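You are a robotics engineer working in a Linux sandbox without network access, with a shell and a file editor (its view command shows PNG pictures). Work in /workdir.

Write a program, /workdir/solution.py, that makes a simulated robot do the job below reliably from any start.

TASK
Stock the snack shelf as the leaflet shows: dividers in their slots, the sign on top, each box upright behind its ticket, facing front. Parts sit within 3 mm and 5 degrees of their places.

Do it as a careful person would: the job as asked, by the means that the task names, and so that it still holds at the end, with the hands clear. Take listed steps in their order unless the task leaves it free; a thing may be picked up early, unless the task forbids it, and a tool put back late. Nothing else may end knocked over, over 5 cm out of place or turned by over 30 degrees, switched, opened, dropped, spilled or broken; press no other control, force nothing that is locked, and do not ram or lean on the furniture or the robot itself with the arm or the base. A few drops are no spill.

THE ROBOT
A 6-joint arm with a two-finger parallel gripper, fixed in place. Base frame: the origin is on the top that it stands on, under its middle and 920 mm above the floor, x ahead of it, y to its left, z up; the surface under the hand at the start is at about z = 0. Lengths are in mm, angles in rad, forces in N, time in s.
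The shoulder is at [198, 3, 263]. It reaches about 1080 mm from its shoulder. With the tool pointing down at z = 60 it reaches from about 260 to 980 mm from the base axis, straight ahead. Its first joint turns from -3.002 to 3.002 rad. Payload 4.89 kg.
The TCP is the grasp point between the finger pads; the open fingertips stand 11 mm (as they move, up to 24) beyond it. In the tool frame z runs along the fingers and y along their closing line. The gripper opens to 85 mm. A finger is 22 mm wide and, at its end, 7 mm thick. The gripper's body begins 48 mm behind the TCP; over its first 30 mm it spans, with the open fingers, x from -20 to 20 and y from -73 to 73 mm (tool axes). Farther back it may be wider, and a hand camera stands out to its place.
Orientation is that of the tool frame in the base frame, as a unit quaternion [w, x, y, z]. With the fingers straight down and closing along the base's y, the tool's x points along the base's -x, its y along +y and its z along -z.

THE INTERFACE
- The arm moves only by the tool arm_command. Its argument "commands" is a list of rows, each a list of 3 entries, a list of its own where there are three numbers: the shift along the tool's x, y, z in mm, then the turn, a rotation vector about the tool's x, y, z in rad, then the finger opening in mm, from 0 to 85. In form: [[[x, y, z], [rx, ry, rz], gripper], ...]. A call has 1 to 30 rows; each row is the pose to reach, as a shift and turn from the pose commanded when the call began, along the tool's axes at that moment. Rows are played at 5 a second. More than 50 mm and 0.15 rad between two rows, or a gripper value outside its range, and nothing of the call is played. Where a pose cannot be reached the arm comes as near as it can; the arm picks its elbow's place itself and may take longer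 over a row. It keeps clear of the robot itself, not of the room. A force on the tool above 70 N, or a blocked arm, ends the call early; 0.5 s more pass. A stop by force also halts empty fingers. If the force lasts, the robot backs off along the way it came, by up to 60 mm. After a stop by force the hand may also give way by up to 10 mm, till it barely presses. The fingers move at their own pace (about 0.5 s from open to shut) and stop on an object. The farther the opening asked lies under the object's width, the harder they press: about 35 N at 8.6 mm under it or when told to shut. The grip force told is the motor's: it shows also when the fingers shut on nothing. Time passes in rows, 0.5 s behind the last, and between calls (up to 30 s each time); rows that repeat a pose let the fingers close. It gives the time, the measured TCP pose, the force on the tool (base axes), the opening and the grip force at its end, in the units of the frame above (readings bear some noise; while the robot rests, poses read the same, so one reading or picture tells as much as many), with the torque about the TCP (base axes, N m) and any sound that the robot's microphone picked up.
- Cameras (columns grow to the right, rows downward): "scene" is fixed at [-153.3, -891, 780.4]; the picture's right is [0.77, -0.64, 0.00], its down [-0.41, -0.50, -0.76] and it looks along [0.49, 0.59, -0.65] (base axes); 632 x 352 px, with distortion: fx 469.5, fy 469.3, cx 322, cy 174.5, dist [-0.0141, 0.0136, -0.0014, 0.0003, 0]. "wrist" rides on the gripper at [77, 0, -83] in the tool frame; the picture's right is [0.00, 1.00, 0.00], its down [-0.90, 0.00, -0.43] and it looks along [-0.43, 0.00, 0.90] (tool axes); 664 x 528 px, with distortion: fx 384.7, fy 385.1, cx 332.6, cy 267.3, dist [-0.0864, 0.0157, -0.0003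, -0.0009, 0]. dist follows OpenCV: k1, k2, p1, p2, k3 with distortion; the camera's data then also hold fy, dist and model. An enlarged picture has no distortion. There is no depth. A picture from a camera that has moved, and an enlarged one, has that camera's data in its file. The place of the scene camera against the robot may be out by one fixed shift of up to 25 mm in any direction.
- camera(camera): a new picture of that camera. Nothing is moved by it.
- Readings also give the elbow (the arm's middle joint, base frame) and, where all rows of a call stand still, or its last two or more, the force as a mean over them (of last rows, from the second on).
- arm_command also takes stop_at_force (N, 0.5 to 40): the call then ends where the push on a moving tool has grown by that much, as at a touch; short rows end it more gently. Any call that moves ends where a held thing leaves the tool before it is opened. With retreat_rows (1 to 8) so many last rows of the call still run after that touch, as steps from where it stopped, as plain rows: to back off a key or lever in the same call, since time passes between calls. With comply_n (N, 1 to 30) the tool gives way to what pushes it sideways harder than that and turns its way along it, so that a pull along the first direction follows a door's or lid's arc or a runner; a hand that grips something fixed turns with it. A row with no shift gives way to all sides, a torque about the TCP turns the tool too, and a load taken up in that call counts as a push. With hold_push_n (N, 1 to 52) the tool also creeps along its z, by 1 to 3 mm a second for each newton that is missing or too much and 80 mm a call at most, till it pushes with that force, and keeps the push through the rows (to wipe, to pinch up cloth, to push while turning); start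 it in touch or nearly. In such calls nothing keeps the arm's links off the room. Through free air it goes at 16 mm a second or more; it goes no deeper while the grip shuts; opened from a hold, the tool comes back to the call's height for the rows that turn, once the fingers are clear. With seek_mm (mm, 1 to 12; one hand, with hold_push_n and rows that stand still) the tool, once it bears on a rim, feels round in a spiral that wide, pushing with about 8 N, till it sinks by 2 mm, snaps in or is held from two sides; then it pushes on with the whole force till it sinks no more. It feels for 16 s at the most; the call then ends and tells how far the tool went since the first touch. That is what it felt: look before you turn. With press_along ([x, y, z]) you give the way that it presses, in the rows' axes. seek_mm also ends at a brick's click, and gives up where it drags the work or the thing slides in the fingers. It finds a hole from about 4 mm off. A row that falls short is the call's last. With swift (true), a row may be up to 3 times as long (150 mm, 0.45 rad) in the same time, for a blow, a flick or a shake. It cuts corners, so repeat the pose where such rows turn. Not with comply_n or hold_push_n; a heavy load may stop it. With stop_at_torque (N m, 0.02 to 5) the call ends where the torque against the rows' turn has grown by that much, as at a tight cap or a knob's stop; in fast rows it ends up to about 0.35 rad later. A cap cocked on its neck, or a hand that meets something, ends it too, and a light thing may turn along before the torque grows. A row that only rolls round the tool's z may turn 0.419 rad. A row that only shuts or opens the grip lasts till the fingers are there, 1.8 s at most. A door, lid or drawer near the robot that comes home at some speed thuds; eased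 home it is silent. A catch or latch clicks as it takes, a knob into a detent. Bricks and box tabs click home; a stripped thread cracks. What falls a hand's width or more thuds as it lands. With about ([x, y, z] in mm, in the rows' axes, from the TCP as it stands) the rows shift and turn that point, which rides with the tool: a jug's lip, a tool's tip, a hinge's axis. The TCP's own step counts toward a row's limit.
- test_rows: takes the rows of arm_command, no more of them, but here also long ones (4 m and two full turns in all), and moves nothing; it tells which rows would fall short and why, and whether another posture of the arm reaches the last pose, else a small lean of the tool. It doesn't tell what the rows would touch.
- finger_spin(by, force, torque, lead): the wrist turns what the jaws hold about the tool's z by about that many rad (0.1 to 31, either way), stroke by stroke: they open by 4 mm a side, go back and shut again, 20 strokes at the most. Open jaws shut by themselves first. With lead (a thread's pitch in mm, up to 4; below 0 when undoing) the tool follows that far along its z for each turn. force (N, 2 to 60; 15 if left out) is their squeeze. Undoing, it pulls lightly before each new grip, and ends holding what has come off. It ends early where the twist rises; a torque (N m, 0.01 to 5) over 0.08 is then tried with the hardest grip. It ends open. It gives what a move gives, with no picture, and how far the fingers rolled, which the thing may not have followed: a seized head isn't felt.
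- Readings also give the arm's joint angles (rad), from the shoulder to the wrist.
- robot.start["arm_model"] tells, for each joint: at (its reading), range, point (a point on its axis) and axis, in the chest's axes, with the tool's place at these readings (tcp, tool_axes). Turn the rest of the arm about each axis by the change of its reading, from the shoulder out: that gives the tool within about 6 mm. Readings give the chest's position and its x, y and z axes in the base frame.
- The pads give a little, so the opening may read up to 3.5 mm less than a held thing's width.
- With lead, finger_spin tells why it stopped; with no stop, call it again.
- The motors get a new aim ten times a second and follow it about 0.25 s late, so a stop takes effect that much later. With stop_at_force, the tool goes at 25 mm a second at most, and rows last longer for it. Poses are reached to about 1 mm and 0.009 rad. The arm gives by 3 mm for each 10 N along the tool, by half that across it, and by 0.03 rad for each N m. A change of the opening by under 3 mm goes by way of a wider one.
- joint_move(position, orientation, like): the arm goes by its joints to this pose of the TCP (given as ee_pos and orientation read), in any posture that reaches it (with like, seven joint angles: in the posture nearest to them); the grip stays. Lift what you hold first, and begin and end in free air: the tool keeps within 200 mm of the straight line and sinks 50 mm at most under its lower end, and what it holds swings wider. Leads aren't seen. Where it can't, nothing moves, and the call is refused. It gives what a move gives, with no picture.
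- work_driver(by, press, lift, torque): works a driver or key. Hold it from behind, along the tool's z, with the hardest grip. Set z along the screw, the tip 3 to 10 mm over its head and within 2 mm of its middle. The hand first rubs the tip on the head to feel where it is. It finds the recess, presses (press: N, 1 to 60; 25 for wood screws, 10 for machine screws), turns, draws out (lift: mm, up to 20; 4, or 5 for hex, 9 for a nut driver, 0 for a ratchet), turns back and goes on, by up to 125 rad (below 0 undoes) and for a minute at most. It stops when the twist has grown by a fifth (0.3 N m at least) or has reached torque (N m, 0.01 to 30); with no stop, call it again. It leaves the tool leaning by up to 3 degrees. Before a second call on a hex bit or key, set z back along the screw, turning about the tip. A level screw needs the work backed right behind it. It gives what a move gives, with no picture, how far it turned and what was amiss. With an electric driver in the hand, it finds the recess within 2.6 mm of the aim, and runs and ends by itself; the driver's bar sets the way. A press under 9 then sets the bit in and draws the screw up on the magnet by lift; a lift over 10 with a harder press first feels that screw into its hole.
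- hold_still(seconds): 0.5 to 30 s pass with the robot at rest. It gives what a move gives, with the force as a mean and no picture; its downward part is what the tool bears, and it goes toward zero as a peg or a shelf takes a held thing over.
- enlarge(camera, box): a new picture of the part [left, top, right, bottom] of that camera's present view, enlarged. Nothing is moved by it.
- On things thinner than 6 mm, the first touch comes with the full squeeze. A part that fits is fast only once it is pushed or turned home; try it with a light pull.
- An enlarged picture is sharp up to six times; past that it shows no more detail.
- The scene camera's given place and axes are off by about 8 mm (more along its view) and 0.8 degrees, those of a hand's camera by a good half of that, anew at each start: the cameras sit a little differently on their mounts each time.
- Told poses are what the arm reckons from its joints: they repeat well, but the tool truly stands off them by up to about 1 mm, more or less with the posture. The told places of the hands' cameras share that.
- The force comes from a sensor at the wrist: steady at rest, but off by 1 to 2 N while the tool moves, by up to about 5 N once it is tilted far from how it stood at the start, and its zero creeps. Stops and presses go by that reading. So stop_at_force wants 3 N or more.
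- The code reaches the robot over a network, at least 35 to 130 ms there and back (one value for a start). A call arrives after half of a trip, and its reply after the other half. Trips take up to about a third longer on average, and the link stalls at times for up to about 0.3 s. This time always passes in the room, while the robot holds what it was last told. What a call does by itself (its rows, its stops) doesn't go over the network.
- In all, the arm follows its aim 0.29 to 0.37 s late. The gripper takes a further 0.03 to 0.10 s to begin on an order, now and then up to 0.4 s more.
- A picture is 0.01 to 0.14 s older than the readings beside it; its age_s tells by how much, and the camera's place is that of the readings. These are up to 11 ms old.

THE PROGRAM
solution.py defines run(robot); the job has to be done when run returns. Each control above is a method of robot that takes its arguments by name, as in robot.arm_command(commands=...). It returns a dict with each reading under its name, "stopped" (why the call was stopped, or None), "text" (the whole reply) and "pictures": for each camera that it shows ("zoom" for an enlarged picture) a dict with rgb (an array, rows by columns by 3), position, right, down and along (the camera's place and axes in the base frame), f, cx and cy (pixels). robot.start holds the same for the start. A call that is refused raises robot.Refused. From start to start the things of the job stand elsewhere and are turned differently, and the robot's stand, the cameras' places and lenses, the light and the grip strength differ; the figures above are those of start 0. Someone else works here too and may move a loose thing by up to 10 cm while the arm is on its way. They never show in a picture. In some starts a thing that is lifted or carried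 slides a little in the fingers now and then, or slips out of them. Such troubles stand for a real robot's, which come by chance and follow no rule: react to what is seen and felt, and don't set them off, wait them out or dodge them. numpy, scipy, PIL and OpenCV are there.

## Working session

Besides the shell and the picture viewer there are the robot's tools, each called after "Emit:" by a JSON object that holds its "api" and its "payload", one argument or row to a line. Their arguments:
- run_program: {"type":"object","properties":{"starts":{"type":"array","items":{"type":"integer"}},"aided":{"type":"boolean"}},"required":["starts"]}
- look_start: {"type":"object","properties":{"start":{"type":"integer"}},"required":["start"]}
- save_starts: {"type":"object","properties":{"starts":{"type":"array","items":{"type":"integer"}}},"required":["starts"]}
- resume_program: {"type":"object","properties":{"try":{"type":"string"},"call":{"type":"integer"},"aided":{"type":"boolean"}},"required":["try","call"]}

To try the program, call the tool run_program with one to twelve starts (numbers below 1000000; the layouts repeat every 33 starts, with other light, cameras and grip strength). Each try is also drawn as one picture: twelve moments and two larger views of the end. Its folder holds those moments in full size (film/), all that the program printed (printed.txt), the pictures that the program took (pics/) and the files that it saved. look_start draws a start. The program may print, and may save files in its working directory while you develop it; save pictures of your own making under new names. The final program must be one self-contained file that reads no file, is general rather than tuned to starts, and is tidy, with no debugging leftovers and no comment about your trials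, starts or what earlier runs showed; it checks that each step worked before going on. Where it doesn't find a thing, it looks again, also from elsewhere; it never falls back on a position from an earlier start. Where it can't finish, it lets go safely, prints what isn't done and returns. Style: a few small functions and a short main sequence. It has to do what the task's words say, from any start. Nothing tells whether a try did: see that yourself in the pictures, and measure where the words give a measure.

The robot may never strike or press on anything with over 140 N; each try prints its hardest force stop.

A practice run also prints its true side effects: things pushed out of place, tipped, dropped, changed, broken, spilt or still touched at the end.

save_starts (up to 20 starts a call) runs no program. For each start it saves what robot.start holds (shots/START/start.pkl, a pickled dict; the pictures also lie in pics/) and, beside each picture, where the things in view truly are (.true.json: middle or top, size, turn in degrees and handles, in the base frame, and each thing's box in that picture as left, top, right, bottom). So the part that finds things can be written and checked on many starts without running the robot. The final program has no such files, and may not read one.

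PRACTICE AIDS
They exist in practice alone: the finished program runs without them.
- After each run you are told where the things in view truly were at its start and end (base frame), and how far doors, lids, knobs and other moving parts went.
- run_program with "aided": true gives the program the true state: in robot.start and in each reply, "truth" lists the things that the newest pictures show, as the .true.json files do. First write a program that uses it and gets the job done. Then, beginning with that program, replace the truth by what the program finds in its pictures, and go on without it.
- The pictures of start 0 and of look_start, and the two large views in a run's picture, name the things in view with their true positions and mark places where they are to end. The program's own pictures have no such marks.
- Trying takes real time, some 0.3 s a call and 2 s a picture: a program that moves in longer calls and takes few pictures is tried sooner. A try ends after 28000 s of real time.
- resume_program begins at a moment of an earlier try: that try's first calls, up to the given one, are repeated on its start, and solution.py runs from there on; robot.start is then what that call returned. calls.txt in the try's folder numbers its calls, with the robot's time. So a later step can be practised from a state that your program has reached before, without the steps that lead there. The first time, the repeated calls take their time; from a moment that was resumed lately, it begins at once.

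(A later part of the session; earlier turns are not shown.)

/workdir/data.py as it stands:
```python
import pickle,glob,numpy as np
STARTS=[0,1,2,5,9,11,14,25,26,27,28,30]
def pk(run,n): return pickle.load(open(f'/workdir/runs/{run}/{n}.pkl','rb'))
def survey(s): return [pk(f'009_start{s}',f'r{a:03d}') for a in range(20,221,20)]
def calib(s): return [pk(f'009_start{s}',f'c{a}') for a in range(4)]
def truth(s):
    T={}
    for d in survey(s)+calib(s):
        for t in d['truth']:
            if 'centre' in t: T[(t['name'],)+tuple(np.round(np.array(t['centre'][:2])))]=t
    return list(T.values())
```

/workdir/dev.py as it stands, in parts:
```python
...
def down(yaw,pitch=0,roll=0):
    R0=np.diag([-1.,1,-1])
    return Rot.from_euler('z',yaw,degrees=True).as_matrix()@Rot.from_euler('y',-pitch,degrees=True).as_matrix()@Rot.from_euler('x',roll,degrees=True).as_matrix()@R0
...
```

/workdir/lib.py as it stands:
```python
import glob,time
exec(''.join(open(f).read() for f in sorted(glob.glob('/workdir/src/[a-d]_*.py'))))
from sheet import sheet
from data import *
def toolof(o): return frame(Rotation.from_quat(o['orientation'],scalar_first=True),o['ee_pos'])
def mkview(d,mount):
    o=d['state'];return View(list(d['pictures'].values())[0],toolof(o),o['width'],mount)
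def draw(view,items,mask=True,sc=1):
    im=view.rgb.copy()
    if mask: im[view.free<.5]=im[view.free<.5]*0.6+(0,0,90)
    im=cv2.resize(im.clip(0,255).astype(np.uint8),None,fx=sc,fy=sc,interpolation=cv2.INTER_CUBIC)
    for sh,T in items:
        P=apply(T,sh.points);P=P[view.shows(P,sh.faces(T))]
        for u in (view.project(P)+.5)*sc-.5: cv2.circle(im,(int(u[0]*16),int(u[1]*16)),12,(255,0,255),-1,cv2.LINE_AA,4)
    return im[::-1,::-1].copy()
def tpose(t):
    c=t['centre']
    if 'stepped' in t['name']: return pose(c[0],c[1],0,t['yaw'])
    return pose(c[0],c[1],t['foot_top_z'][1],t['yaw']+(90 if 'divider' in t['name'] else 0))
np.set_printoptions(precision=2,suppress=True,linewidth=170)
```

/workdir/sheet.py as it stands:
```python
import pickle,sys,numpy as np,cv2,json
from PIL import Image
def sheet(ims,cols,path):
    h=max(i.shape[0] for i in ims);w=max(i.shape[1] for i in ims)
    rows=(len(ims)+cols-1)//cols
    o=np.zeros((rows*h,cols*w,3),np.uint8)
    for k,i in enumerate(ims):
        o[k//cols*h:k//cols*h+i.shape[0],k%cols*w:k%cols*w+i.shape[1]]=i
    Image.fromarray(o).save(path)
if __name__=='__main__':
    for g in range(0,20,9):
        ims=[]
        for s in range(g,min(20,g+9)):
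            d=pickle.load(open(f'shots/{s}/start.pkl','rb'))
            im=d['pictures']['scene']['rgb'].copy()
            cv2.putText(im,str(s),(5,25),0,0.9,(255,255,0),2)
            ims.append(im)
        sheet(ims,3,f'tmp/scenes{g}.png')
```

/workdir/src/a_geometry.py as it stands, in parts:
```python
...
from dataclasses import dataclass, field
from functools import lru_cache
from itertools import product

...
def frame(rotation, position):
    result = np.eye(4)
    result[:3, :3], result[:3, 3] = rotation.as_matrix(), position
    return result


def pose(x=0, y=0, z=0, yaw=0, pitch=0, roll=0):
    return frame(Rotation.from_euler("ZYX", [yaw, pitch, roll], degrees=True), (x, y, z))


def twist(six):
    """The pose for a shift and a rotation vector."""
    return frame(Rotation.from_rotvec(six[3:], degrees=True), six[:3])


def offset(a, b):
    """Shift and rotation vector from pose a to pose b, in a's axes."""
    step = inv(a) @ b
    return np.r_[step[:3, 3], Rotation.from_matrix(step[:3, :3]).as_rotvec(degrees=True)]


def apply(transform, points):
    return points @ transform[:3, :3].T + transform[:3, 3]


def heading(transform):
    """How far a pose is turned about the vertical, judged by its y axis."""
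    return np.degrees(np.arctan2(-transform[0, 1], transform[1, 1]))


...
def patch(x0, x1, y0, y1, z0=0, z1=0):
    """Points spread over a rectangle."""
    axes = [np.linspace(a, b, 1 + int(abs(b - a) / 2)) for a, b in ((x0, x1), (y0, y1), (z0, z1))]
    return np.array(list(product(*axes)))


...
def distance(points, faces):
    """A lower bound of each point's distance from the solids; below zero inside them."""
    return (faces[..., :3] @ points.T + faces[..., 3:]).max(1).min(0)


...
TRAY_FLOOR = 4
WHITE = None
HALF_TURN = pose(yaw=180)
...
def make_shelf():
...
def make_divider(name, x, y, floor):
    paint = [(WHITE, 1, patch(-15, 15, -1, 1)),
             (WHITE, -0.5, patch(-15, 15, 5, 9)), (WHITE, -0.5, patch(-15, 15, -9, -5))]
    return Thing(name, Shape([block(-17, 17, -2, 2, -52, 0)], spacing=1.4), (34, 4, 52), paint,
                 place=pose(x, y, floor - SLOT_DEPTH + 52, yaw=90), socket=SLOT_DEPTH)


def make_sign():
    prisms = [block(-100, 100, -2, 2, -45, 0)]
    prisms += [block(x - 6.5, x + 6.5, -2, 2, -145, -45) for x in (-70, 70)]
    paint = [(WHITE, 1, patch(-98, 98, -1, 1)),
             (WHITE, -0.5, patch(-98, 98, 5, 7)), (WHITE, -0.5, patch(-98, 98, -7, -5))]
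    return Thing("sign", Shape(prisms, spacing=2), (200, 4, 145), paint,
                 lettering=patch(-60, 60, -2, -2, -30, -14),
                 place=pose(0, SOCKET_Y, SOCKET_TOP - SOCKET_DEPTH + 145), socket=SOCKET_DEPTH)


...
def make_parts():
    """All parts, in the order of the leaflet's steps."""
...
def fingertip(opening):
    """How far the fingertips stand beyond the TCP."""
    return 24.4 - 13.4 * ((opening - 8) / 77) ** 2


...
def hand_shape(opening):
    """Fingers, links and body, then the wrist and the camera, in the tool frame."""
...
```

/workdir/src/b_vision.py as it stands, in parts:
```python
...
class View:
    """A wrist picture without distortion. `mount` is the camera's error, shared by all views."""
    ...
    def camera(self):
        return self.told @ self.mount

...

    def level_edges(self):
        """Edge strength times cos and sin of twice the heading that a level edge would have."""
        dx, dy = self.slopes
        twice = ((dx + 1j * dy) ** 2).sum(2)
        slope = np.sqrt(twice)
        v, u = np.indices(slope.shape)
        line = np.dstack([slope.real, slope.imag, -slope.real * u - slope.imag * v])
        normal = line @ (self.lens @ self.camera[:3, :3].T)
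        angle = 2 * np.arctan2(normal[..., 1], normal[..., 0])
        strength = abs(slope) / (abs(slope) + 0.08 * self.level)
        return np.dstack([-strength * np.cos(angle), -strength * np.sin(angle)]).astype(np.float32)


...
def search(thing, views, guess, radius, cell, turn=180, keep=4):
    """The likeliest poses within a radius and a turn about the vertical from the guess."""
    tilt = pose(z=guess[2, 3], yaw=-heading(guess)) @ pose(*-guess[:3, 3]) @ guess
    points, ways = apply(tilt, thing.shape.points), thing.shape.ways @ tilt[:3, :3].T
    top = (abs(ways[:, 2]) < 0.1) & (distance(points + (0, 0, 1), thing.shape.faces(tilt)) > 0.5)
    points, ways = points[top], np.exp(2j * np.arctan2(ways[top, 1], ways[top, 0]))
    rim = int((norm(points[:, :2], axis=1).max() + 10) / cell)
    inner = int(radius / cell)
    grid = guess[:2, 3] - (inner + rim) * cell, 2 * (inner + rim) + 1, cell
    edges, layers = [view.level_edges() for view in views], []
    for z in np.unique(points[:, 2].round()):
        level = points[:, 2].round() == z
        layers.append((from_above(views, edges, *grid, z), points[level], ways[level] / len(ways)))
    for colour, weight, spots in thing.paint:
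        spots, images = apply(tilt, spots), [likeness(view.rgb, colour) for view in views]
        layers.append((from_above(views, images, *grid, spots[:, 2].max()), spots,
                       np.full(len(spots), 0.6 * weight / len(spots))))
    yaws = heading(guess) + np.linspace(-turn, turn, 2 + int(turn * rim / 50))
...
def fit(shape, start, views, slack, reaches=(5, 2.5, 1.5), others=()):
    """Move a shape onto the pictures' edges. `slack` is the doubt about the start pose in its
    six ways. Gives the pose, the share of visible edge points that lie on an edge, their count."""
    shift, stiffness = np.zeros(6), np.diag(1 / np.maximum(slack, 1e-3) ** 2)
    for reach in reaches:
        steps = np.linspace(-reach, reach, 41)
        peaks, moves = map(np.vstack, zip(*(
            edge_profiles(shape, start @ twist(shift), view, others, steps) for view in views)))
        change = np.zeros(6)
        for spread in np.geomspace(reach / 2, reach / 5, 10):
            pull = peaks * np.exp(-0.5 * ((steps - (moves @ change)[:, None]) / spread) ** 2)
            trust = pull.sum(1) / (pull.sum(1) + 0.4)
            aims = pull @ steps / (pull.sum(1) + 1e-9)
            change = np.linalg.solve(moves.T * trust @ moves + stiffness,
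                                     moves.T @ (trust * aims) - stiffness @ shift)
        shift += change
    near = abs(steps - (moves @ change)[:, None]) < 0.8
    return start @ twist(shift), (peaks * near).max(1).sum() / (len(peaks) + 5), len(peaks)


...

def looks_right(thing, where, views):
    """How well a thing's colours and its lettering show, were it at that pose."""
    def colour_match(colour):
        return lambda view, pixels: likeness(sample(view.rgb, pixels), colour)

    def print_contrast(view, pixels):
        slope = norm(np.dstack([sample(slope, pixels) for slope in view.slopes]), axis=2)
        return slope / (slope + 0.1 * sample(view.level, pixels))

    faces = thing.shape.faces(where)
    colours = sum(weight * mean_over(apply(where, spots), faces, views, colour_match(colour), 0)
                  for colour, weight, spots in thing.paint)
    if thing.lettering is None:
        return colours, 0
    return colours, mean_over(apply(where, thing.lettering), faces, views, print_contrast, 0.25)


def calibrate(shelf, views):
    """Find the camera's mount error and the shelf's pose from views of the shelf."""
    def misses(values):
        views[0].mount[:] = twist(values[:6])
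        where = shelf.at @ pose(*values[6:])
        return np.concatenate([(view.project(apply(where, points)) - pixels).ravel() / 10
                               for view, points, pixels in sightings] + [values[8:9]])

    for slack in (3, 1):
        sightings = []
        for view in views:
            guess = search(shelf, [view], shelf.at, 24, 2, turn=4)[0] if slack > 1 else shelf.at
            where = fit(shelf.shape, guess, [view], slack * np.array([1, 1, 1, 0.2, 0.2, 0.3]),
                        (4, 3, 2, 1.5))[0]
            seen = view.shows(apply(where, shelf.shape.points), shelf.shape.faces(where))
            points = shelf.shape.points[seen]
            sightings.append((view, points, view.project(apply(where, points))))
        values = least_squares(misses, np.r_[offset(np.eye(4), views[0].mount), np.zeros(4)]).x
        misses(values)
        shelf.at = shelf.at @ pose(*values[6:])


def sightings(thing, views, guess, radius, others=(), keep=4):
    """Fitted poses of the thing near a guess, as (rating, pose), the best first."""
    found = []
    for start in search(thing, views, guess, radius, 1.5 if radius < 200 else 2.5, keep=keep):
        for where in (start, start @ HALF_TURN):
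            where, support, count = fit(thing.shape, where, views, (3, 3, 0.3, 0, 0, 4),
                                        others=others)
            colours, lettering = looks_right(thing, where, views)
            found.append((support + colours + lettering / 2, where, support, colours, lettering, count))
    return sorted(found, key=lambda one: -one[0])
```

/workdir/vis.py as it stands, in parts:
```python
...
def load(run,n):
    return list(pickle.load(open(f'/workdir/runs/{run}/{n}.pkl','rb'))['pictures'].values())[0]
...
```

View /workdir/tmp/a.png

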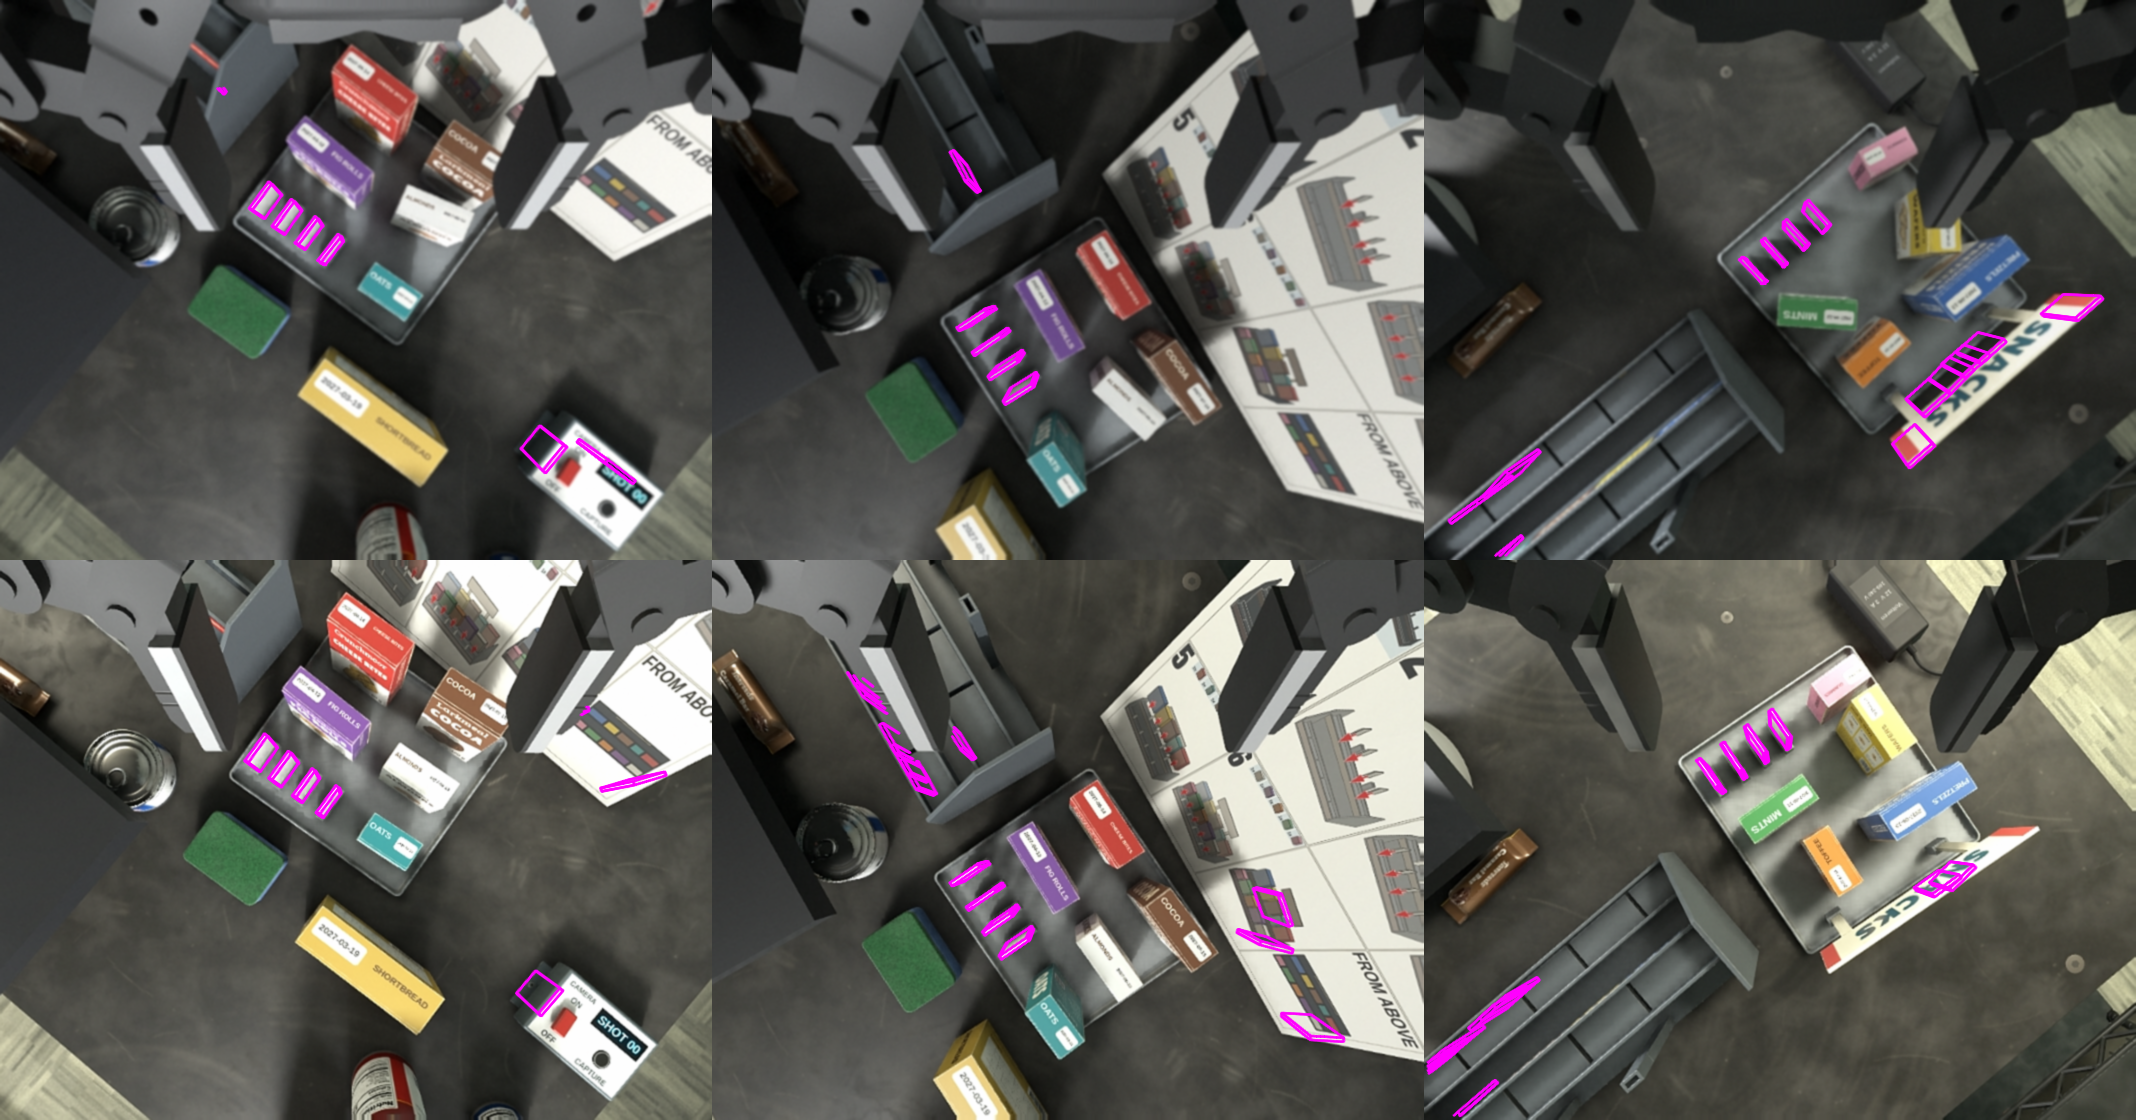

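```bash
cd /workdir && python3 - <<'E'
p='src/b_vision.py';s=open(p).read()
s=s[:s.index("\n\ndef sightings(")]
s=s.replace("""    def level_edges(self):""","""    @cached_property
    def level_edges(self):""").replace("view.level_edges()","view.level_edges")
s=s.replace("def looks_right(thing, where, views):","def looks_right(thing, where, views, others):")
s=s.replace("    faces = thing.shape.faces(where)\n    colours","    faces = np.vstack([thing.shape.faces(where), *others])\n    colours")
s=s.replace("""def calibrate(shelf""","""def sightings(part, views, guess, radius, others, keep=4):
    \"\"\"Convincing poses of a part near a guess, the best first.\"\"\"
    found = []
    for start in search(part, views, guess, radius, 1.5 if radius < 200 else 2.5, keep=keep):
        for turned in [start] if part.lettering is None else [start, start @ HALF_TURN]:
            where, support = fit(part.shape, turned, views, (3, 3, 0.3, 0, 0, 4), others=others)
            colours, lettering = looks_right(part, where, views, others)
            rating = support * np.sqrt(max(colours, 0))
            if rating > 0.25:
                found.append((rating + lettering / 5, where))
    return [where for _, where in sorted(found, key=lambda one: -one[0])]


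def calibrate(shelf""")
s=s.replace("""six ways. Gives the pose, the share of visible edge points that lie on an edge, their count.\"\"\"""","""six ways. Gives the pose and the share of its visible edges that the pictures bear out.\"\"\"""")
s=s.replace("(len(peaks) + 5), len(peaks)","(len(peaks) + 8)")
s=s.replace("for view, points, pixels in sightings]","for view, points, pixels in matches]").replace("        sightings = []","        matches = []").replace("sightings.append(","matches.append(")
open(p,'w').write(s)
p='src/a_geometry.py';s=open(p).read()
s=s.replace("import lru_cache","import cached_property, lru_cache").replace("from itertools import product","from itertools import groupby, product")
s=s.replace("""    paint = [(WHITE, 1, patch(-15, 15, -1, 1)),
             (WHITE, -0.5, patch(-15, 15, 5, 9)), (WHITE, -0.5, patch(-15, 15, -9, -5))]
""","""    around = [patch(-15, 15, 6, 8), patch(-15, 15, -8, -6),
              patch(20, 28, -2, 2), patch(-28, -20, -2, 2)]
    paint = [(WHITE, 1, patch(-15, 15, -1, 1)), (WHITE, -1, np.vstack(around))]
""")
s=s.replace("""    paint = [(WHITE, 1, patch(-98, 98, -1, 1)),
             (WHITE, -0.5, patch(-98, 98, 5, 7)), (WHITE, -0.5, patch(-98, 98, -7, -5))]
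""","""    paint = [(WHITE, 1, patch(-98, 98, -1, 1)),
             (WHITE, -0.7, np.vstack([patch(-98, 98, 5, 7), patch(-98, 98, -7, -5)]))]
""")
open(p,'w').write(s)
E
cat > src/c_arm.py <<'E'


# ---------------------------------------------------------------- the arm

DOWN = pose(pitch=180)      # fingers straight down, the camera toward -x
CRUISE = 118                # whatever crosses the table stays above this height
CEILING = 372               # the TCP stays below this one


class Trouble(Exception):
    """A step did not work."""


def joints(tool, flipped):
    """The six joint angles (rad) for a tool pose, elbow up, with the wrist flipped or not."""
    wrist = tool[:3, 3] - 242.1 * tool[:3, 2] - (60, 0, 263)
    pan = np.arctan2(wrist[1], wrist[0]) - np.arcsin(134 / max(norm(wrist[:2]), 134))
    ahead, side = np.array([[np.cos(pan), np.sin(pan), 0], [-np.sin(pan), np.cos(pan), 0]])
    sign = -1 if flipped else 1
    link = sign * np.cross(tool[:3, 2], side)
    link /= norm(link)
    out, up = (wrist - 100 * link) @ ahead, wrist[2] - 100 * link[2]
    elbow = np.arccos(np.clip((out ** 2 + up ** 2 - 425 ** 2 - 392 ** 2) / (2 * 425 * 392), -1, 1))
    lift = np.arctan2(out, up) - np.arctan2(392 * np.sin(elbow), 425 + 392 * np.cos(elbow))
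    bend = lift + elbow + np.arctan2(sign * link[2], sign * link @ ahead) - np.pi * flipped
    return np.array([pan, lift, elbow, bend, sign * np.arccos(tool[:3, 2] @ side),
                     np.arctan2(link @ tool[:3, 1], -link @ tool[:3, 0])])


def reachable(tool, flipped, spare=0.0):
    """Whether the joints allow a pose, with so many rad to spare."""
    _, _, elbow, bend, _, roll = joints(tool, flipped)
    off_axis = norm(tool[:2, 3] - 242.1 * tool[:2, 2] - (60, 0))
    return (0.2 < elbow < 2.79 - spare and bend > spare - 1.14 and abs(roll) < 3.03 - 3 * spare
            and off_axis > 145)


def raised(tool, by=0, to=-np.inf):
    return pose(z=max(by, to - tool[2, 3])) @ tool


def line(a, b, flipped, step=42):
    """Poses on the straight way from a to b, turning the way round that the wrist allows."""
    change = np.degrees(joints(b, flipped) - joints(a, flipped))
    turn = heading(b) - heading(a)
    turn += 360 * round((change[0] - change[5] - turn) / 360)
    tilt, shift = offset(a, pose(yaw=-turn) @ b)[3:], b[:3, 3] - a[:3, 3]
    count = 1 + int(max(norm(shift), 6 * (abs(turn) + norm(tilt))) / step)
    return [frame(Rotation.from_matrix((pose(yaw=t * turn) @ a @ twist([0, 0, 0, *t * tilt]))[:3, :3]),
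                  a[:3, 3] + t * shift) for t in np.arange(1, count + 1) / count]


def through(stations, flipped, step=42):
    return [tool for a, b in zip(stations, stations[1:]) if not np.allclose(a, b)
            for tool in line(a, b, flipped, step)]


def gap(shape, where, things):
    """How near a shape at that pose comes to the things."""
    points, faces, least = apply(where, shape.points), shape.faces(where), 99
    for thing in things:
        if norm(thing.at[:2, 3] - where[:2, 3]) < thing.size[0] / 2 + 150:
            least = min(least, distance(points, thing.shape.faces(thing.at)).min(),
                        distance(apply(thing.at, thing.shape.points), faces).min())
    return least


class Arm:
    def __init__(self, robot):
        self.robot, self.mount, self.opening = robot, np.eye(4), 85
        self.read(robot.start)

    def read(self, reply):
        self.tool = frame(Rotation.from_quat(np.roll(reply["orientation"], -1)), reply["ee_pos"])
        self.width, self.flipped = reply["width"], reply["joint angles"][5] < 0
        return reply.get("stopped")

    def rows(self, path):
        steps = [offset(self.tool, tool) for tool in path]
        return [[step[:3].tolist(), np.radians(step[3:]).tolist(), self.opening] for step in steps]

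    def allows(self, path):
        """Ask the robot whether it can follow a path without meeting itself."""
        sparse = path[::-1][::1 + len(path) // 30][::-1]
        return "every row" in self.robot.test_rows(commands=self.rows(sparse))["text"]

    def follow(self, path, **stops):
        """Play a path; gives the reason if it was stopped."""
        path = path + path[-1:]
        for first in range(0, len(path), 24):
            rows = self.rows(path[first:first + 24])
            stopped = self.read(self.robot.arm_command(commands=rows, **stops))
            if stopped:
                return stopped
        return None

    def move(self, goal, step=42, **stops):
        stopped = self.follow(line(self.tool, goal, self.flipped, step), **stops)
        if stopped:
            raise Trouble(stopped)

    def grip(self, opening):
        self.opening = float(opening)
        self.follow([self.tool] * 2)

    def flip_wrist(self):
        angles = np.insert(joints(self.tool, not self.flipped), 2, 0)
        quaternion = np.roll(Rotation.from_matrix(self.tool[:3, :3]).as_quat(), 1)
        self.read(self.robot.joint_move(position=self.tool[:3, 3].tolist(),
                                        orientation=quaternion.tolist(), like=angles.tolist()))

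    def look(self):
        picture = self.robot.camera(camera="wrist")["pictures"]["wrist"]
        return View(picture, self.tool, self.width, self.mount)
E
cat > src/d_job.py <<'E'


# ---------------------------------------------------------------- the job

@dataclass
class Plan:
    flipped: bool
    pick: np.ndarray        # the tool's pose for the grasp, in the part's frame
    held: np.ndarray        # the part's pose in the tool frame, once gripped
    lean: float             # how far the part leans to the front as it is set down


def overhead(x, y, z=340):
    """The tool pose with the camera looking straight down, the fingers leading to the left."""
    return pose(x, y, z, yaw=np.degrees(np.arctan2(y, x)) + 90, pitch=25) @ DOWN


def grasps(part):
    """Ways to hold a part from above as (cost, tool pose in the part's frame)."""
    width, thickness, _ = part.size
    wide = width > 150      # held off centre, so that the camera sees its end and a leg
    shifts, best_tilt = ((-30,), -20) if wide else ((0,), 0) if part.socket else ((0, -12, 12), 0)
    depths = (22,) if wide else (17,) if part.socket else (22, 16)
    for side, shift, tilt, depth in product((0, 180), shifts, range(-30, 31, 10), depths):
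        yield (abs(tilt - best_tilt) / 10 + abs(shift - shifts[0]) / 6 + (depths[0] - depth) / 3,
               pose(yaw=side) @ pose(shift, 0, -depth, pitch=tilt) @ DOWN
               @ pose(z=-fingertip(thickness)))


def leaning(part, lean):
    """A part tipped to its front about its foot."""
    height = part.size[2]
    rise = part.size[1] / 2 * np.sin(np.radians(abs(lean)))
    return pose(z=rise - height, roll=lean) @ pose(z=height)


class Job:
    def __init__(self, robot):
        self.arm, self.shelf, self.parts = Arm(robot), make_shelf(), make_parts()
        self.load, self.held = None, None

    def things(self, *without):
        """What is known to stand on the table."""
        return [thing for thing in [self.shelf] + self.parts
                if thing.at is not None and thing is not self.load and thing not in without]

    def screens(self, *without):
        """The solids that may hide something from the camera."""
        faces = [thing.shape.faces(thing.at) for thing in self.things(*without)]
        if self.load and self.load not in without:
            faces.append(self.load.shape.faces(self.arm.tool @ self.held))
        return faces

    # ------------------------------------------------------------ getting about

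    def route(self, start, goal, flipped, opening, load=None, held=None):
        """The lowest clear way from start to goal: up, across and down. None if there is none."""
        moving = [(hand_shape(opening), np.eye(4))] + ([(load.shape, held)] if load else [])
        hang = max(tool[2, 3] - apply(tool @ on, shape.points)[:, 2].min()
                   for tool in (start, goal) for shape, on in moving)
        bearing = np.mean([np.arctan2(tool[1, 3], tool[0, 3]) for tool in (start, goal)])
        detours = [None, 480 * np.array([np.cos(bearing), np.sin(bearing)])]
        if self.shelf.at is not None:
            detours += list(apply(self.shelf.at, np.array([(-270, -65, 0), (270, -65, 0)]))[:, :2])
        things = self.things(load)
        for z, detour in product(np.arange(CRUISE + hang, CEILING, 20), detours):
            across = [raised(start, to=z), raised(goal, to=z)]
            if detour is not None:
                across.insert(1, pose(*detour - goal[:2, 3]) @ across[1])
            path = through([start, *across, goal], flipped) or [goal]
            if all(reachable(tool, flipped) for tool in path) and all(
                    gap(shape, tool @ on, things) > 10
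                    for tool in through(across, flipped, 15) for shape, on in moving):
                yield path

    def travel(self, goal):
        arm = self.arm
        for path in islice(self.route(arm.tool, goal, arm.flipped, round(max(arm.width, arm.opening)),
                                      self.load, self.held), 8):
            if arm.allows(path):
                stopped = arm.follow(path)
                if stopped:
                    raise Trouble(stopped)
                return
        raise Trouble("no way there")

    def set_wrist(self, flipped):
        """Flip the wrist high above the table, where both postures reach."""
        if flipped != self.arm.flipped:
            bearing = np.degrees(np.arctan2(self.shelf.at[1, 3], self.shelf.at[0, 3])) + 35
            self.travel(pose(yaw=bearing) @ pose(450, 0, 340, pitch=-20) @ pose(yaw=-90) @ DOWN)
            self.arm.flip_wrist()

    # ------------------------------------------------------------ finding things

    def look_from(self, tools):
        self.set_wrist(False)
        self.arm.opening, views = 85, []
        for tool in tools:
            self.travel(tool)
            views.append(self.arm.look())
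        return views

    def look_round(self, radius=470):
        bearings = np.radians(np.linspace(-70, 90, 9))
        return self.look_from([overhead(radius * np.cos(b), radius * np.sin(b)) for b in bearings])

    def find_shelf(self, views):
        """Find the shelf, then settle its pose and the camera's from four closer views."""
        shelf = self.shelf
        shelf.at = search(shelf, views, pose(350), 500, 5)[0]
        facing = shelf.at @ pose(yaw=90 if shelf.at[:2, 1] @ shelf.at[:2, 3] > 0 else -90)
        close = self.look_from([facing @ pose(x, y, z, yaw, pitch) @ DOWN for x, y, z, yaw, pitch in
                                [(30, 40, 250, -90, 0), (70, 100, 250, 0, 20),
                                 (70, -100, 250, 0, 20), (30, -40, 250, 90, 0)]])
        calibrate(shelf, close)
        if fit(shelf.shape, shelf.at, close, np.zeros(6), [1.5], self.screens(shelf))[1] < 0.5:
            shelf.at = None
            raise Trouble("the shelf was not found")

    def spot(self, parts, views, centre, radius):
        """Look for standing parts in the views. The small ones, which hide least, come last."""
        for part in parts:
            part.at = None
        for size, alike in groupby(sorted(parts, key=lambda p: p.size[::-1], reverse=True),
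                                   key=lambda p: p.size):
            alike = list(alike)
            guess = pose(*centre, TRAY_FLOOR + size[2])
            for where in sightings(alike[0], views, guess, radius, self.screens(), 4 * len(alike)):
                if alike and gap(alike[0].shape, where, self.things()) > -1:
                    alike.pop(0).at = where

    def seek(self, part, near):
        """Find a part again: round where it was, then on the whole table."""
        if near is not None:
            x, y = near[:2, 3]
            views = self.look_from([overhead(x, y) @ pose(-shift) for shift in (-40, 40)])
            self.spot([part], views, (x, y), 180)
        for radius in (470, 560):
            if part.at is None:
                self.spot([part], self.look_round(radius), (300, 0), 750)
        if part.at is None:
            raise Trouble("not found")

    def track_shelf(self, view):
        shelf = self.shelf
        where, support = fit(shelf.shape, shelf.at, [view], (1, 1, 0.3, 0, 0, 0.2), (3, 1.5),
                             self.screens(shelf))
        if support < 0.4:
            raise Trouble("the shelf has moved")
        return where

    # ------------------------------------------------------------ planning

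    def seat(self, part, lean, shelf=None):
        return (self.shelf.at if shelf is None else shelf) @ part.place @ leaning(part, lean)

    def hover(self, part, lean, held):
        """The lowest tool pose above the part's place that keeps the part clear of all."""
        seat = self.seat(part, lean)
        lift = next(lift for lift in range(20, 200, 5)
                    if gap(part.shape, raised(seat, lift), self.things(part)) > 12)
        return raised(seat, lift) @ inv(held)

    def above(self, part, tool):
        """The pose straight above a grasp from which the part is in view."""
        return raised(tool, 70, to=CRUISE + 28)

    def plans(self, part):
        """Ways to pick and place a part that the joints allow, the best first."""
        thickness, things, ranked = part.size[1], self.things(part), []
        twins = [np.eye(4)] + [HALF_TURN] * (part.lettering is None)
        leans = (0,) if part.socket else (0, 3, 5, 7, 9)
        room = lru_cache(lambda opening, tool: gap(
            hand_shape(opening), np.frombuffer(tool).reshape(4, 4), things))
        for (cost, grasp), twin, lean, flipped in product(grasps(part), twins, leans, (False, True)):
            pick, put = part.at @ twin @ grasp, self.seat(part, lean) @ grasp
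            if all(reachable(tool, flipped, 0.03) for tool in (pick, self.above(part, pick), put)):
                cost += lean / 3 + 3 * (flipped != self.arm.flipped)
                ranked.append((cost, pick, put, Plan(flipped, twin @ grasp, inv(grasp), lean)))
        found = []
        for cost, pick, put, plan in sorted(ranked, key=lambda one: one[0]):
            if len(found) > 5 and cost > sorted(one[0] for one in found)[5]:
                break
            gaps = room(thickness + 14, pick.tobytes()), room(thickness + 10, put.tobytes())
            if min(gaps) > 1.5:
                found.append((cost + sum(max(0, 7 - one) for one in gaps), plan))
        return [plan for _, plan in sorted(found, key=lambda one: one[0])]

    def plan(self, part):
        for plan in self.plans(part):
            way = self.route(part.at @ plan.pick, self.hover(part, plan.lean, plan.held),
                             plan.flipped, part.size[1], part, plan.held)
            if next(way, None):
                return plan
        raise Trouble("no way to take it")

    # ------------------------------------------------------------ handling

    def approach(self, part):
        """Go above the part, and look until it is where the plan has it."""
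        for _ in range(4):
            if part.at is None:
                self.seek(part, None)
            plan, expected = self.plan(part), part.at
            self.set_wrist(plan.flipped)
            self.arm.opening = 60
            self.travel(self.above(part, expected @ plan.pick))
            seen = sightings(part, [self.arm.look()], expected, 12, self.screens(part), 2)
            if not seen:
                part.at = None
                self.seek(part, expected)
                continue
            twins = [seen[0]] + [seen[0] @ HALF_TURN] * (part.lettering is None)
            part.at = min(twins, key=lambda where: abs(offset(expected, where)[5]))
            if norm(offset(expected, part.at)) < 6:
                return plan
        raise Trouble("it does not stay put")

    def pick(self, part):
        arm, thickness = self.arm, part.size[1]
        plan = self.approach(part)
        grasp = part.at @ plan.pick
        arm.opening = thickness + 14
        arm.move(raised(grasp, 40), 20)
        arm.move(grasp, 5, stop_at_force=6)
        arm.grip(0 if part.socket else thickness - 9)
        if not max(thickness - 7, 2) < arm.width < thickness + 3:
            raise Trouble("the grasp missed")
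        self.load, self.held = part, plan.held
        arm.move(raised(arm.tool, 30), 8)
        return plan

    def check_hold(self, view):
        """Measure how the part sits in the fingers; it may have slid."""
        part, tool = self.load, self.arm.tool
        where, support = fit(part.shape, tool @ self.held, [view], (2, 0.5, 4, 0.1, 2, 0.1),
                             (6, 3, 1.5), self.screens(part))
        self.held = inv(tool) @ where
        return support

    def put(self, part, plan):
        arm = self.arm
        for _ in range(4):
            self.travel(self.hover(part, plan.lean, self.held))
            view = arm.look()
            self.check_hold(view)
            goal = self.seat(part, plan.lean, self.track_shelf(view)) @ inv(self.held)
            arm.move(raised(goal, to=arm.tool[2, 3]), 10)
            path = through([arm.tool, raised(goal, part.socket + 8)], arm.flipped, 5)
            path += line(path[-1], raised(goal, -8), arm.flipped, 2)
            arm.follow(path, stop_at_force=8 if part.socket else 4)
            if arm.tool[2, 3] - goal[2, 3] < 7:
                return self.release()
        raise Trouble("it does not go in")

    def release(self):
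        arm, part = self.arm, self.load
        part.at, self.load = arm.tool @ self.held, None
        arm.grip(part.size[1] + 10)
        arm.move(raised(arm.tool, 30), 10)
        arm.move(raised(arm.tool, 40))
        arm.grip(60)

    def verify(self, part, views):
        """Whether the part stands in its place."""
        place = self.seat(part, 0)
        where, support = fit(part.shape, place, views, (2, 2, 2, 2, 2, 2),
                             others=self.screens(part))
        miss = offset(place, where) 
        part.done = support > 0.35 and norm(miss[:3]) < 4 and norm(miss[3:]) < 4
        part.at = place if part.done else where
        return part.done

    def stock(self, part):
        self.put(part, self.pick(part))
        if not self.verify(part, [self.arm.look()]):
            raise Trouble("it is not in its place")

    def survey(self):
        views = self.look_round()
        self.find_shelf(views)
        self.spot(self.parts, views, (300, 0), 750)


def run(robot):
    job = Job(robot)
    job.survey()
    for part in job.parts:
        try:
            job.stock(part)
        except Trouble as trouble:
            print(f"{part.name}: {trouble}")
            if job.load or not part.done and "place" not in str(trouble):
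                break
    print("Not done:", [part.name for part in job.parts if not part.done])
E
sed -i 's/from itertools import groupby, product/from itertools import groupby, islice, product/' src/a_geometry.py
cat > t4.py <<'E'
from lib import *
import pickle,sys
cal=pickle.load(open('tmp/cal.pkl','rb'));W={}
class R: pass
for s in eval(sys.argv[1]):
    mount,S=cal[s];D=survey(s);V=[mkview(d,mount) for d in D[1:10]];TT=truth(s)
    r=R();r.start=D[0]['state'];job=Job(r);job.shelf.at=S;t0=time.time()
    job.spot(job.parts,V,(300,0),750);out=[]
    for p in job.parts:
        key='divider' if 'divider' in p.name else p.name[:3]
        tr=[tpose(t) for t in TT if key in t['name'] and 'yaw' in t]
        if p.at is None: out.append(key[:3]+':NONE');continue
        e=min((offset(a,p.at) for a in tr),key=lambda e:norm(e[:2])) if tr else None
        out.append(key[:3]+(':(%d,%d,%d)'%(*p.at[:2,3],heading(p.at)) if e is None or norm(e[:2])>3 else ':%.1f/%.0f'%(norm(e[:2]),e[5]%180 if key=='divider' and abs(e[5])>90 else e[5])))
    print(s,'%.0fs'%(time.time()-t0),*out,flush=True)
    pickle.dump((S,[p.at for p in job.parts]),open(f'tmp/world{s}.pkl','wb'))
E
(python3 t4.py "STARTS[:6]" > tmp/o1 2>&1 &  python3 t4.py "STARTS[6:]" > tmp/o2 2>&1; wait); cat tmp/o1 tmp/o2
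```

```text
Traceback (most recent call last):
  File "/workdir/t4.py", line 8, in <module>
    job.spot(job.parts,V,(300,0),750);out=[]
    ~~~~~~~~^^^^^^^^^^^^^^^^^^^^^^^^^
  File "<string>", line 671, in spot
  File "<string>", line 399, in sightings
  File "<string>", line 317, in search
IndexError: index 21 is out of bounds for axis 1 with size 21
Traceback (most recent call last):
  File "/workdir/t4.py", line 8, in <module>
    job.spot(job.parts,V,(300,0),750);out=[]
    ~~~~~~~~^^^^^^^^^^^^^^^^^^^^^^^^^
  File "<string>", line 671, in spot
  File "<string>", line 399, in sightings
  File "<string>", line 317, in search
IndexError: index 21 is out of bounds for axis 1 with size 21
```

```bash
cd /workdir && sed -i 's/axis=1).max() + 10) \/ cell)/axis=1).max() + 15) \/ cell)/' src/b_vision.py && export OMP_NUM_THREADS=1 OPENBLAS_NUM_THREADS=1 && (python3 t4.py "STARTS[:6]" > tmp/o1 2>&1 &  python3 t4.py "STARTS[6:]" > tmp/o2 2>&1; wait); cat tmp/o1 tmp/o2; wc -l src/*
```

```text
0 35s div:(290,-421,178) div:0.8/179 div:0.4/180 div:0.6/-1 div:1.3/1 div:1.3/1 div:1.1/1 div:1.0/1 sig:(498,175,-95) pre:0.6/1 waf:0.3/1 coc:0.4/-1 oat:(287,-585,-89) che:(433,-481,106) gum:1.0/-1 min:0.8/0 tof:1.1/1 fig:1.1/-0 alm:0.4/0
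1 35s div:1.4/0 div:1.5/180 div:(436,-36,-133) div:1.9/180 div:0.6/0 div:1.7/1 div:1.0/1 div:1.8/1 sig:(135,563,-41) pre:0.9/-1 waf:1.4/-1 coc:1.9/0 oat:(557,-147,-41) che:(552,46,172) gum:1.0/-0 min:1.1/0 tof:1.4/-0 fig:1.9/0 alm:2.0/0
2 37s div:0.5/179 div:0.5/180 div:0.8/0 div:0.3/1 div:(516,379,-88) div:0.6/1 div:(109,-609,-93) div:0.5/1 sig:1.1/-0 pre:0.3/-0 waf:0.4/0 coc:0.1/-0 oat:0.3/-1 che:0.4/0 gum:0.4/-0 min:0.3/1 tof:0.7/-0 fig:0.4/0 alm:0.3/0
5 34s div:1.0/0 div:(281,-258,178) div:1.0/179 div:0.7/179 div:0.7/1 div:0.7/1 div:1.0/179 div:(442,-438,-93) sig:(514,348,-93) pre:0.7/-0 waf:0.9/0 coc:1.3/-1 oat:0.5/-1 che:(423,-302,-93) gum:1.0/-0 min:0.6/0 tof:0.5/-0 fig:0.6/-0 alm:1.3/0
9 34s div:(285,-249,179) div:0.7/180 div:0.4/179 div:0.8/0 div:0.3/0 div:0.8/179 div:0.1/180 div:1.3/180 sig:(436,411,-87) pre:0.7/-0 waf:0.3/-0 coc:0.4/-0 oat:(276,-404,13) che:(430,-288,-91) gum:0.8/1 min:0.4/-0 tof:0.7/-0 fig:0.5/0 alm:0.5/-0
11 36s div:0.1/179 div:0.7/1 div:0.2/179 div:(279,-253,-178) div:0.6/1 div:0.5/1 div:0.2/179 div:0.7/1 sig:(482,375,-97) pre:0.5/0 waf:0.8/0 coc:0.4/-0 oat:(287,-417,-86) che:(425,-285,-88) gum:1.0/0 min:1.0/0 tof:0.4/1 fig:0.6/-0 alm:0.7/-0
14 35s div:1.5/1 div:1.2/0 div:0.7/-1 div:1.5/2 div:2.5/-1 div:NONE div:NONE div:NONE sig:(474,374,-93) pre:1.4/1 waf:0.8/-0 coc:2.1/2 oat:(275,-413,-91) che:(417,-307,-120) gum:0.9/-0 min:0.8/1 tof:1.9/1 fig:0.8/1 alm:1.6/-0
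25 35s div:0.8/-0 div:0.2/-1 div:(285,-452,177) div:0.6/179 div:0.4/180 div:1.8/177 div:0.2/-1 div:0.5/-1 sig:(502,190,-96) pre:0.9/1 waf:0.2/1 coc:1.0/-1 oat:(277,-616,-87) che:(427,-498,-93) gum:0.8/0 min:1.1/-0 tof:0.7/0 fig:0.5/-0 alm:1.9/0
26 37s div:0.5/180 div:0.6/179 div:0.5/0 div:0.8/179 div:0.7/180 div:0.8/0 div:(445,-58,-133) div:0.7/180 sig:(144,546,130) pre:0.4/0 waf:1.2/-0 coc:0.6/-1 oat:(565,-169,-41) che:(571,21,-43) gum:1.7/-0 min:1.1/1 tof:1.2/0 fig:0.5/-0 alm:0.7/-0
27 33s div:1.3/0 div:1.5/1 div:2.0/1 div:0.8/179 div:0.8/179 div:(274,-286,176) div:1.5/0 div:1.9/0 sig:(459,368,-79) pre:1.8/0 waf:2.2/0 coc:0.4/-1 oat:(280,-466,147) che:(417,-330,-93) gum:2.4/-1 min:2.4/0 tof:1.6/0 fig:1.0/0 alm:0.7/180
28 34s div:1.1/180 div:1.1/180 div:(275,-244,-175) div:1.8/180 div:0.6/-0 div:0.5/-1 div:1.6/0 div:1.0/1 sig:(440,394,-95) pre:0.6/0 waf:1.1/0 coc:0.4/-0 oat:(289,-408,-84) che:(422,-271,-86) gum:0.3/-0 min:0.6/-0 tof:0.6/-0 fig:0.9/0 alm:0.4/-0
30 35s div:1.4/180 div:1.5/180 div:(279,-230,-178) div:(509,359,-89) div:1.6/179 div:1.5/180 div:1.5/180 div:1.5/180 sig:(488,405,-88) pre:1.6/-1 waf:1.8/-1 coc:1.2/-0 oat:(295,-385,-52) che:(424,-264,-89) gum:1.9/-0 min:1.4/-0 tof:1.5/-0 fig:0.8/-0 alm:1.1/0
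  207 src/a_geometry.py
  221 src/b_vision.py
  114 src/c_arm.py
  296 src/d_job.py
  838 total
```

```bash
cd /workdir && cat > t3.py <<'E'
from lib import *
import pickle,sys
cal=pickle.load(open('tmp/cal.pkl','rb'));ims=[]
class R: pass
for s in (14,2,30,26):
    mount,S=cal[s];D=survey(s);V=[mkview(d,mount) for d in D[1:10]];TT=truth(s)
    r=R();r.start=D[0]['state'];job=Job(r);job.shelf.at,ats=pickle.load(open(f'tmp/world{s}.pkl','rb'))
    for p,a in list(zip(job.parts,ats))[8:]: p.at=a
    p=job.parts[0];tr=[tpose(t) for t in TT if 'divider' in t['name']]
    for cell in (2.5,1.5):
        t0=time.time();c=search(p,V,pose(300,0,56),750,cell,turn=90,keep=100)
        print(s,cell,'%.1fs'%(time.time()-t0),'ranks',[next((i for i,f in enumerate(c) if norm(f[:2,3]-a[:2,3])<4),-1) for a in tr])
    o=[]
    for f in c[:14]:
        w,sup=fit(p.shape,f,V,(3,3,.3,0,0,4),others=job.screens());col,_=looks_right(p,w,V,job.screens())
        o.append('%s%.2f/%.2f'%('*' if min(norm(offset(a,w)[:2]) for a in tr)<3 else '(%d,%d)'%tuple(w[:2,3]),sup,col))
    print('   ',*o)
    sg=job.parts[8];print('  sign',[looks_right(sg,w,V,[]) for w in (sg.at,sg.at@HALF_TURN)])
    if s==26: ims+=[draw(V[k],[(sg.shape,sg.at)],False) for k in (6,7,8)]
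    if s==14: ims+=[draw(V[k],[],True) for k in (1,2,3)]
sheet(ims,3,'tmp/a.png')
E
python3 t3.py
```

```text
14 2.5 1.2s ranks [0, 2, 9, 10, 3, 6, 15]
14 1.5 3.0s ranks [0, 2, 9, 12, 1, 4, 15]
    *0.51/0.56 *0.47/0.52 *0.49/0.53 (525,499)0.23/-0.00 *0.44/0.48 (292,-112)0.30/0.25 (493,404)0.13/0.42 (850,-127)0.23/0.44 (492,378)0.16/0.36 *0.40/0.42 (493,395)0.15/0.41 (415,-279)0.32/0.33 *0.37/0.39 (285,-35)0.27/0.13
  sign [(np.float64(0.6847747739452781), np.float64(0.5562452683939603)), (np.float64(0.6847747739452781), np.float64(0.25))]
2 2.5 1.1s ranks [0, 1, 2, 3, 10, 5, 6, 11]
2 1.5 3.0s ranks [0, 1, 2, 3, 10, 5, 8, 6]
    *0.46/0.58 *0.47/0.53 *0.44/0.51 *0.44/0.52 (544,561)0.05/-0.02 *0.49/0.33 *0.47/0.30 (842,-125)0.14/0.38 *0.47/0.33 (514,482)0.34/0.42 *0.46/0.30 (515,461)0.14/0.29 (109,-619)0.45/0.24 (291,-113)0.25/0.10
  sign [(np.float64(0.566601145125069), np.float64(0.5826968368061859)), (np.float64(0.566601145125069), np.float64(0.25))]
30 2.5 1.1s ranks [20, 13, 0, 1, 10, 3, 7]
30 1.5 3.0s ranks [13, 6, 0, 2, 4, 3, 5]
    *0.45/0.50 (279,-230)0.47/0.50 *0.45/0.48 *0.46/0.45 *0.61/0.44 *0.46/0.46 *0.58/0.44 (507,425)0.14/0.41 (507,407)0.14/0.36 (506,454)0.24/0.53 (742,-428)0.23/0.18 (509,359)0.47/0.49 (509,440)0.08/0.27 *0.50/0.39
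  sign [(np.float64(0.6908677620791012), np.float64(0.5591111448795899)), (np.float64(0.6908677620791012), np.float64(0.25))]
26 2.5 1.1s ranks [2, 6, 0, 1, 7, 4, 3]
26 1.5 2.9s ranks [2, 8, 1, 0, 7, 5, 3]
    *0.58/0.66 *0.65/0.62 *0.58/0.65 *0.53/0.61 (445,-58)0.50/0.58 *0.53/0.60 (105,657)0.73/-0.04 *0.53/0.57 *0.48/0.58 (303,61)0.36/0.17 (329,29)0.31/0.18 (121,599)0.23/0.45 (734,304)0.34/0.36 (749,-416)0.75/0.17
  sign [(np.float64(0.7006068807539259), np.float64(0.5970262996852398)), (np.float64(0.7006068807539259), np.float64(0.5237711079329778))]
```

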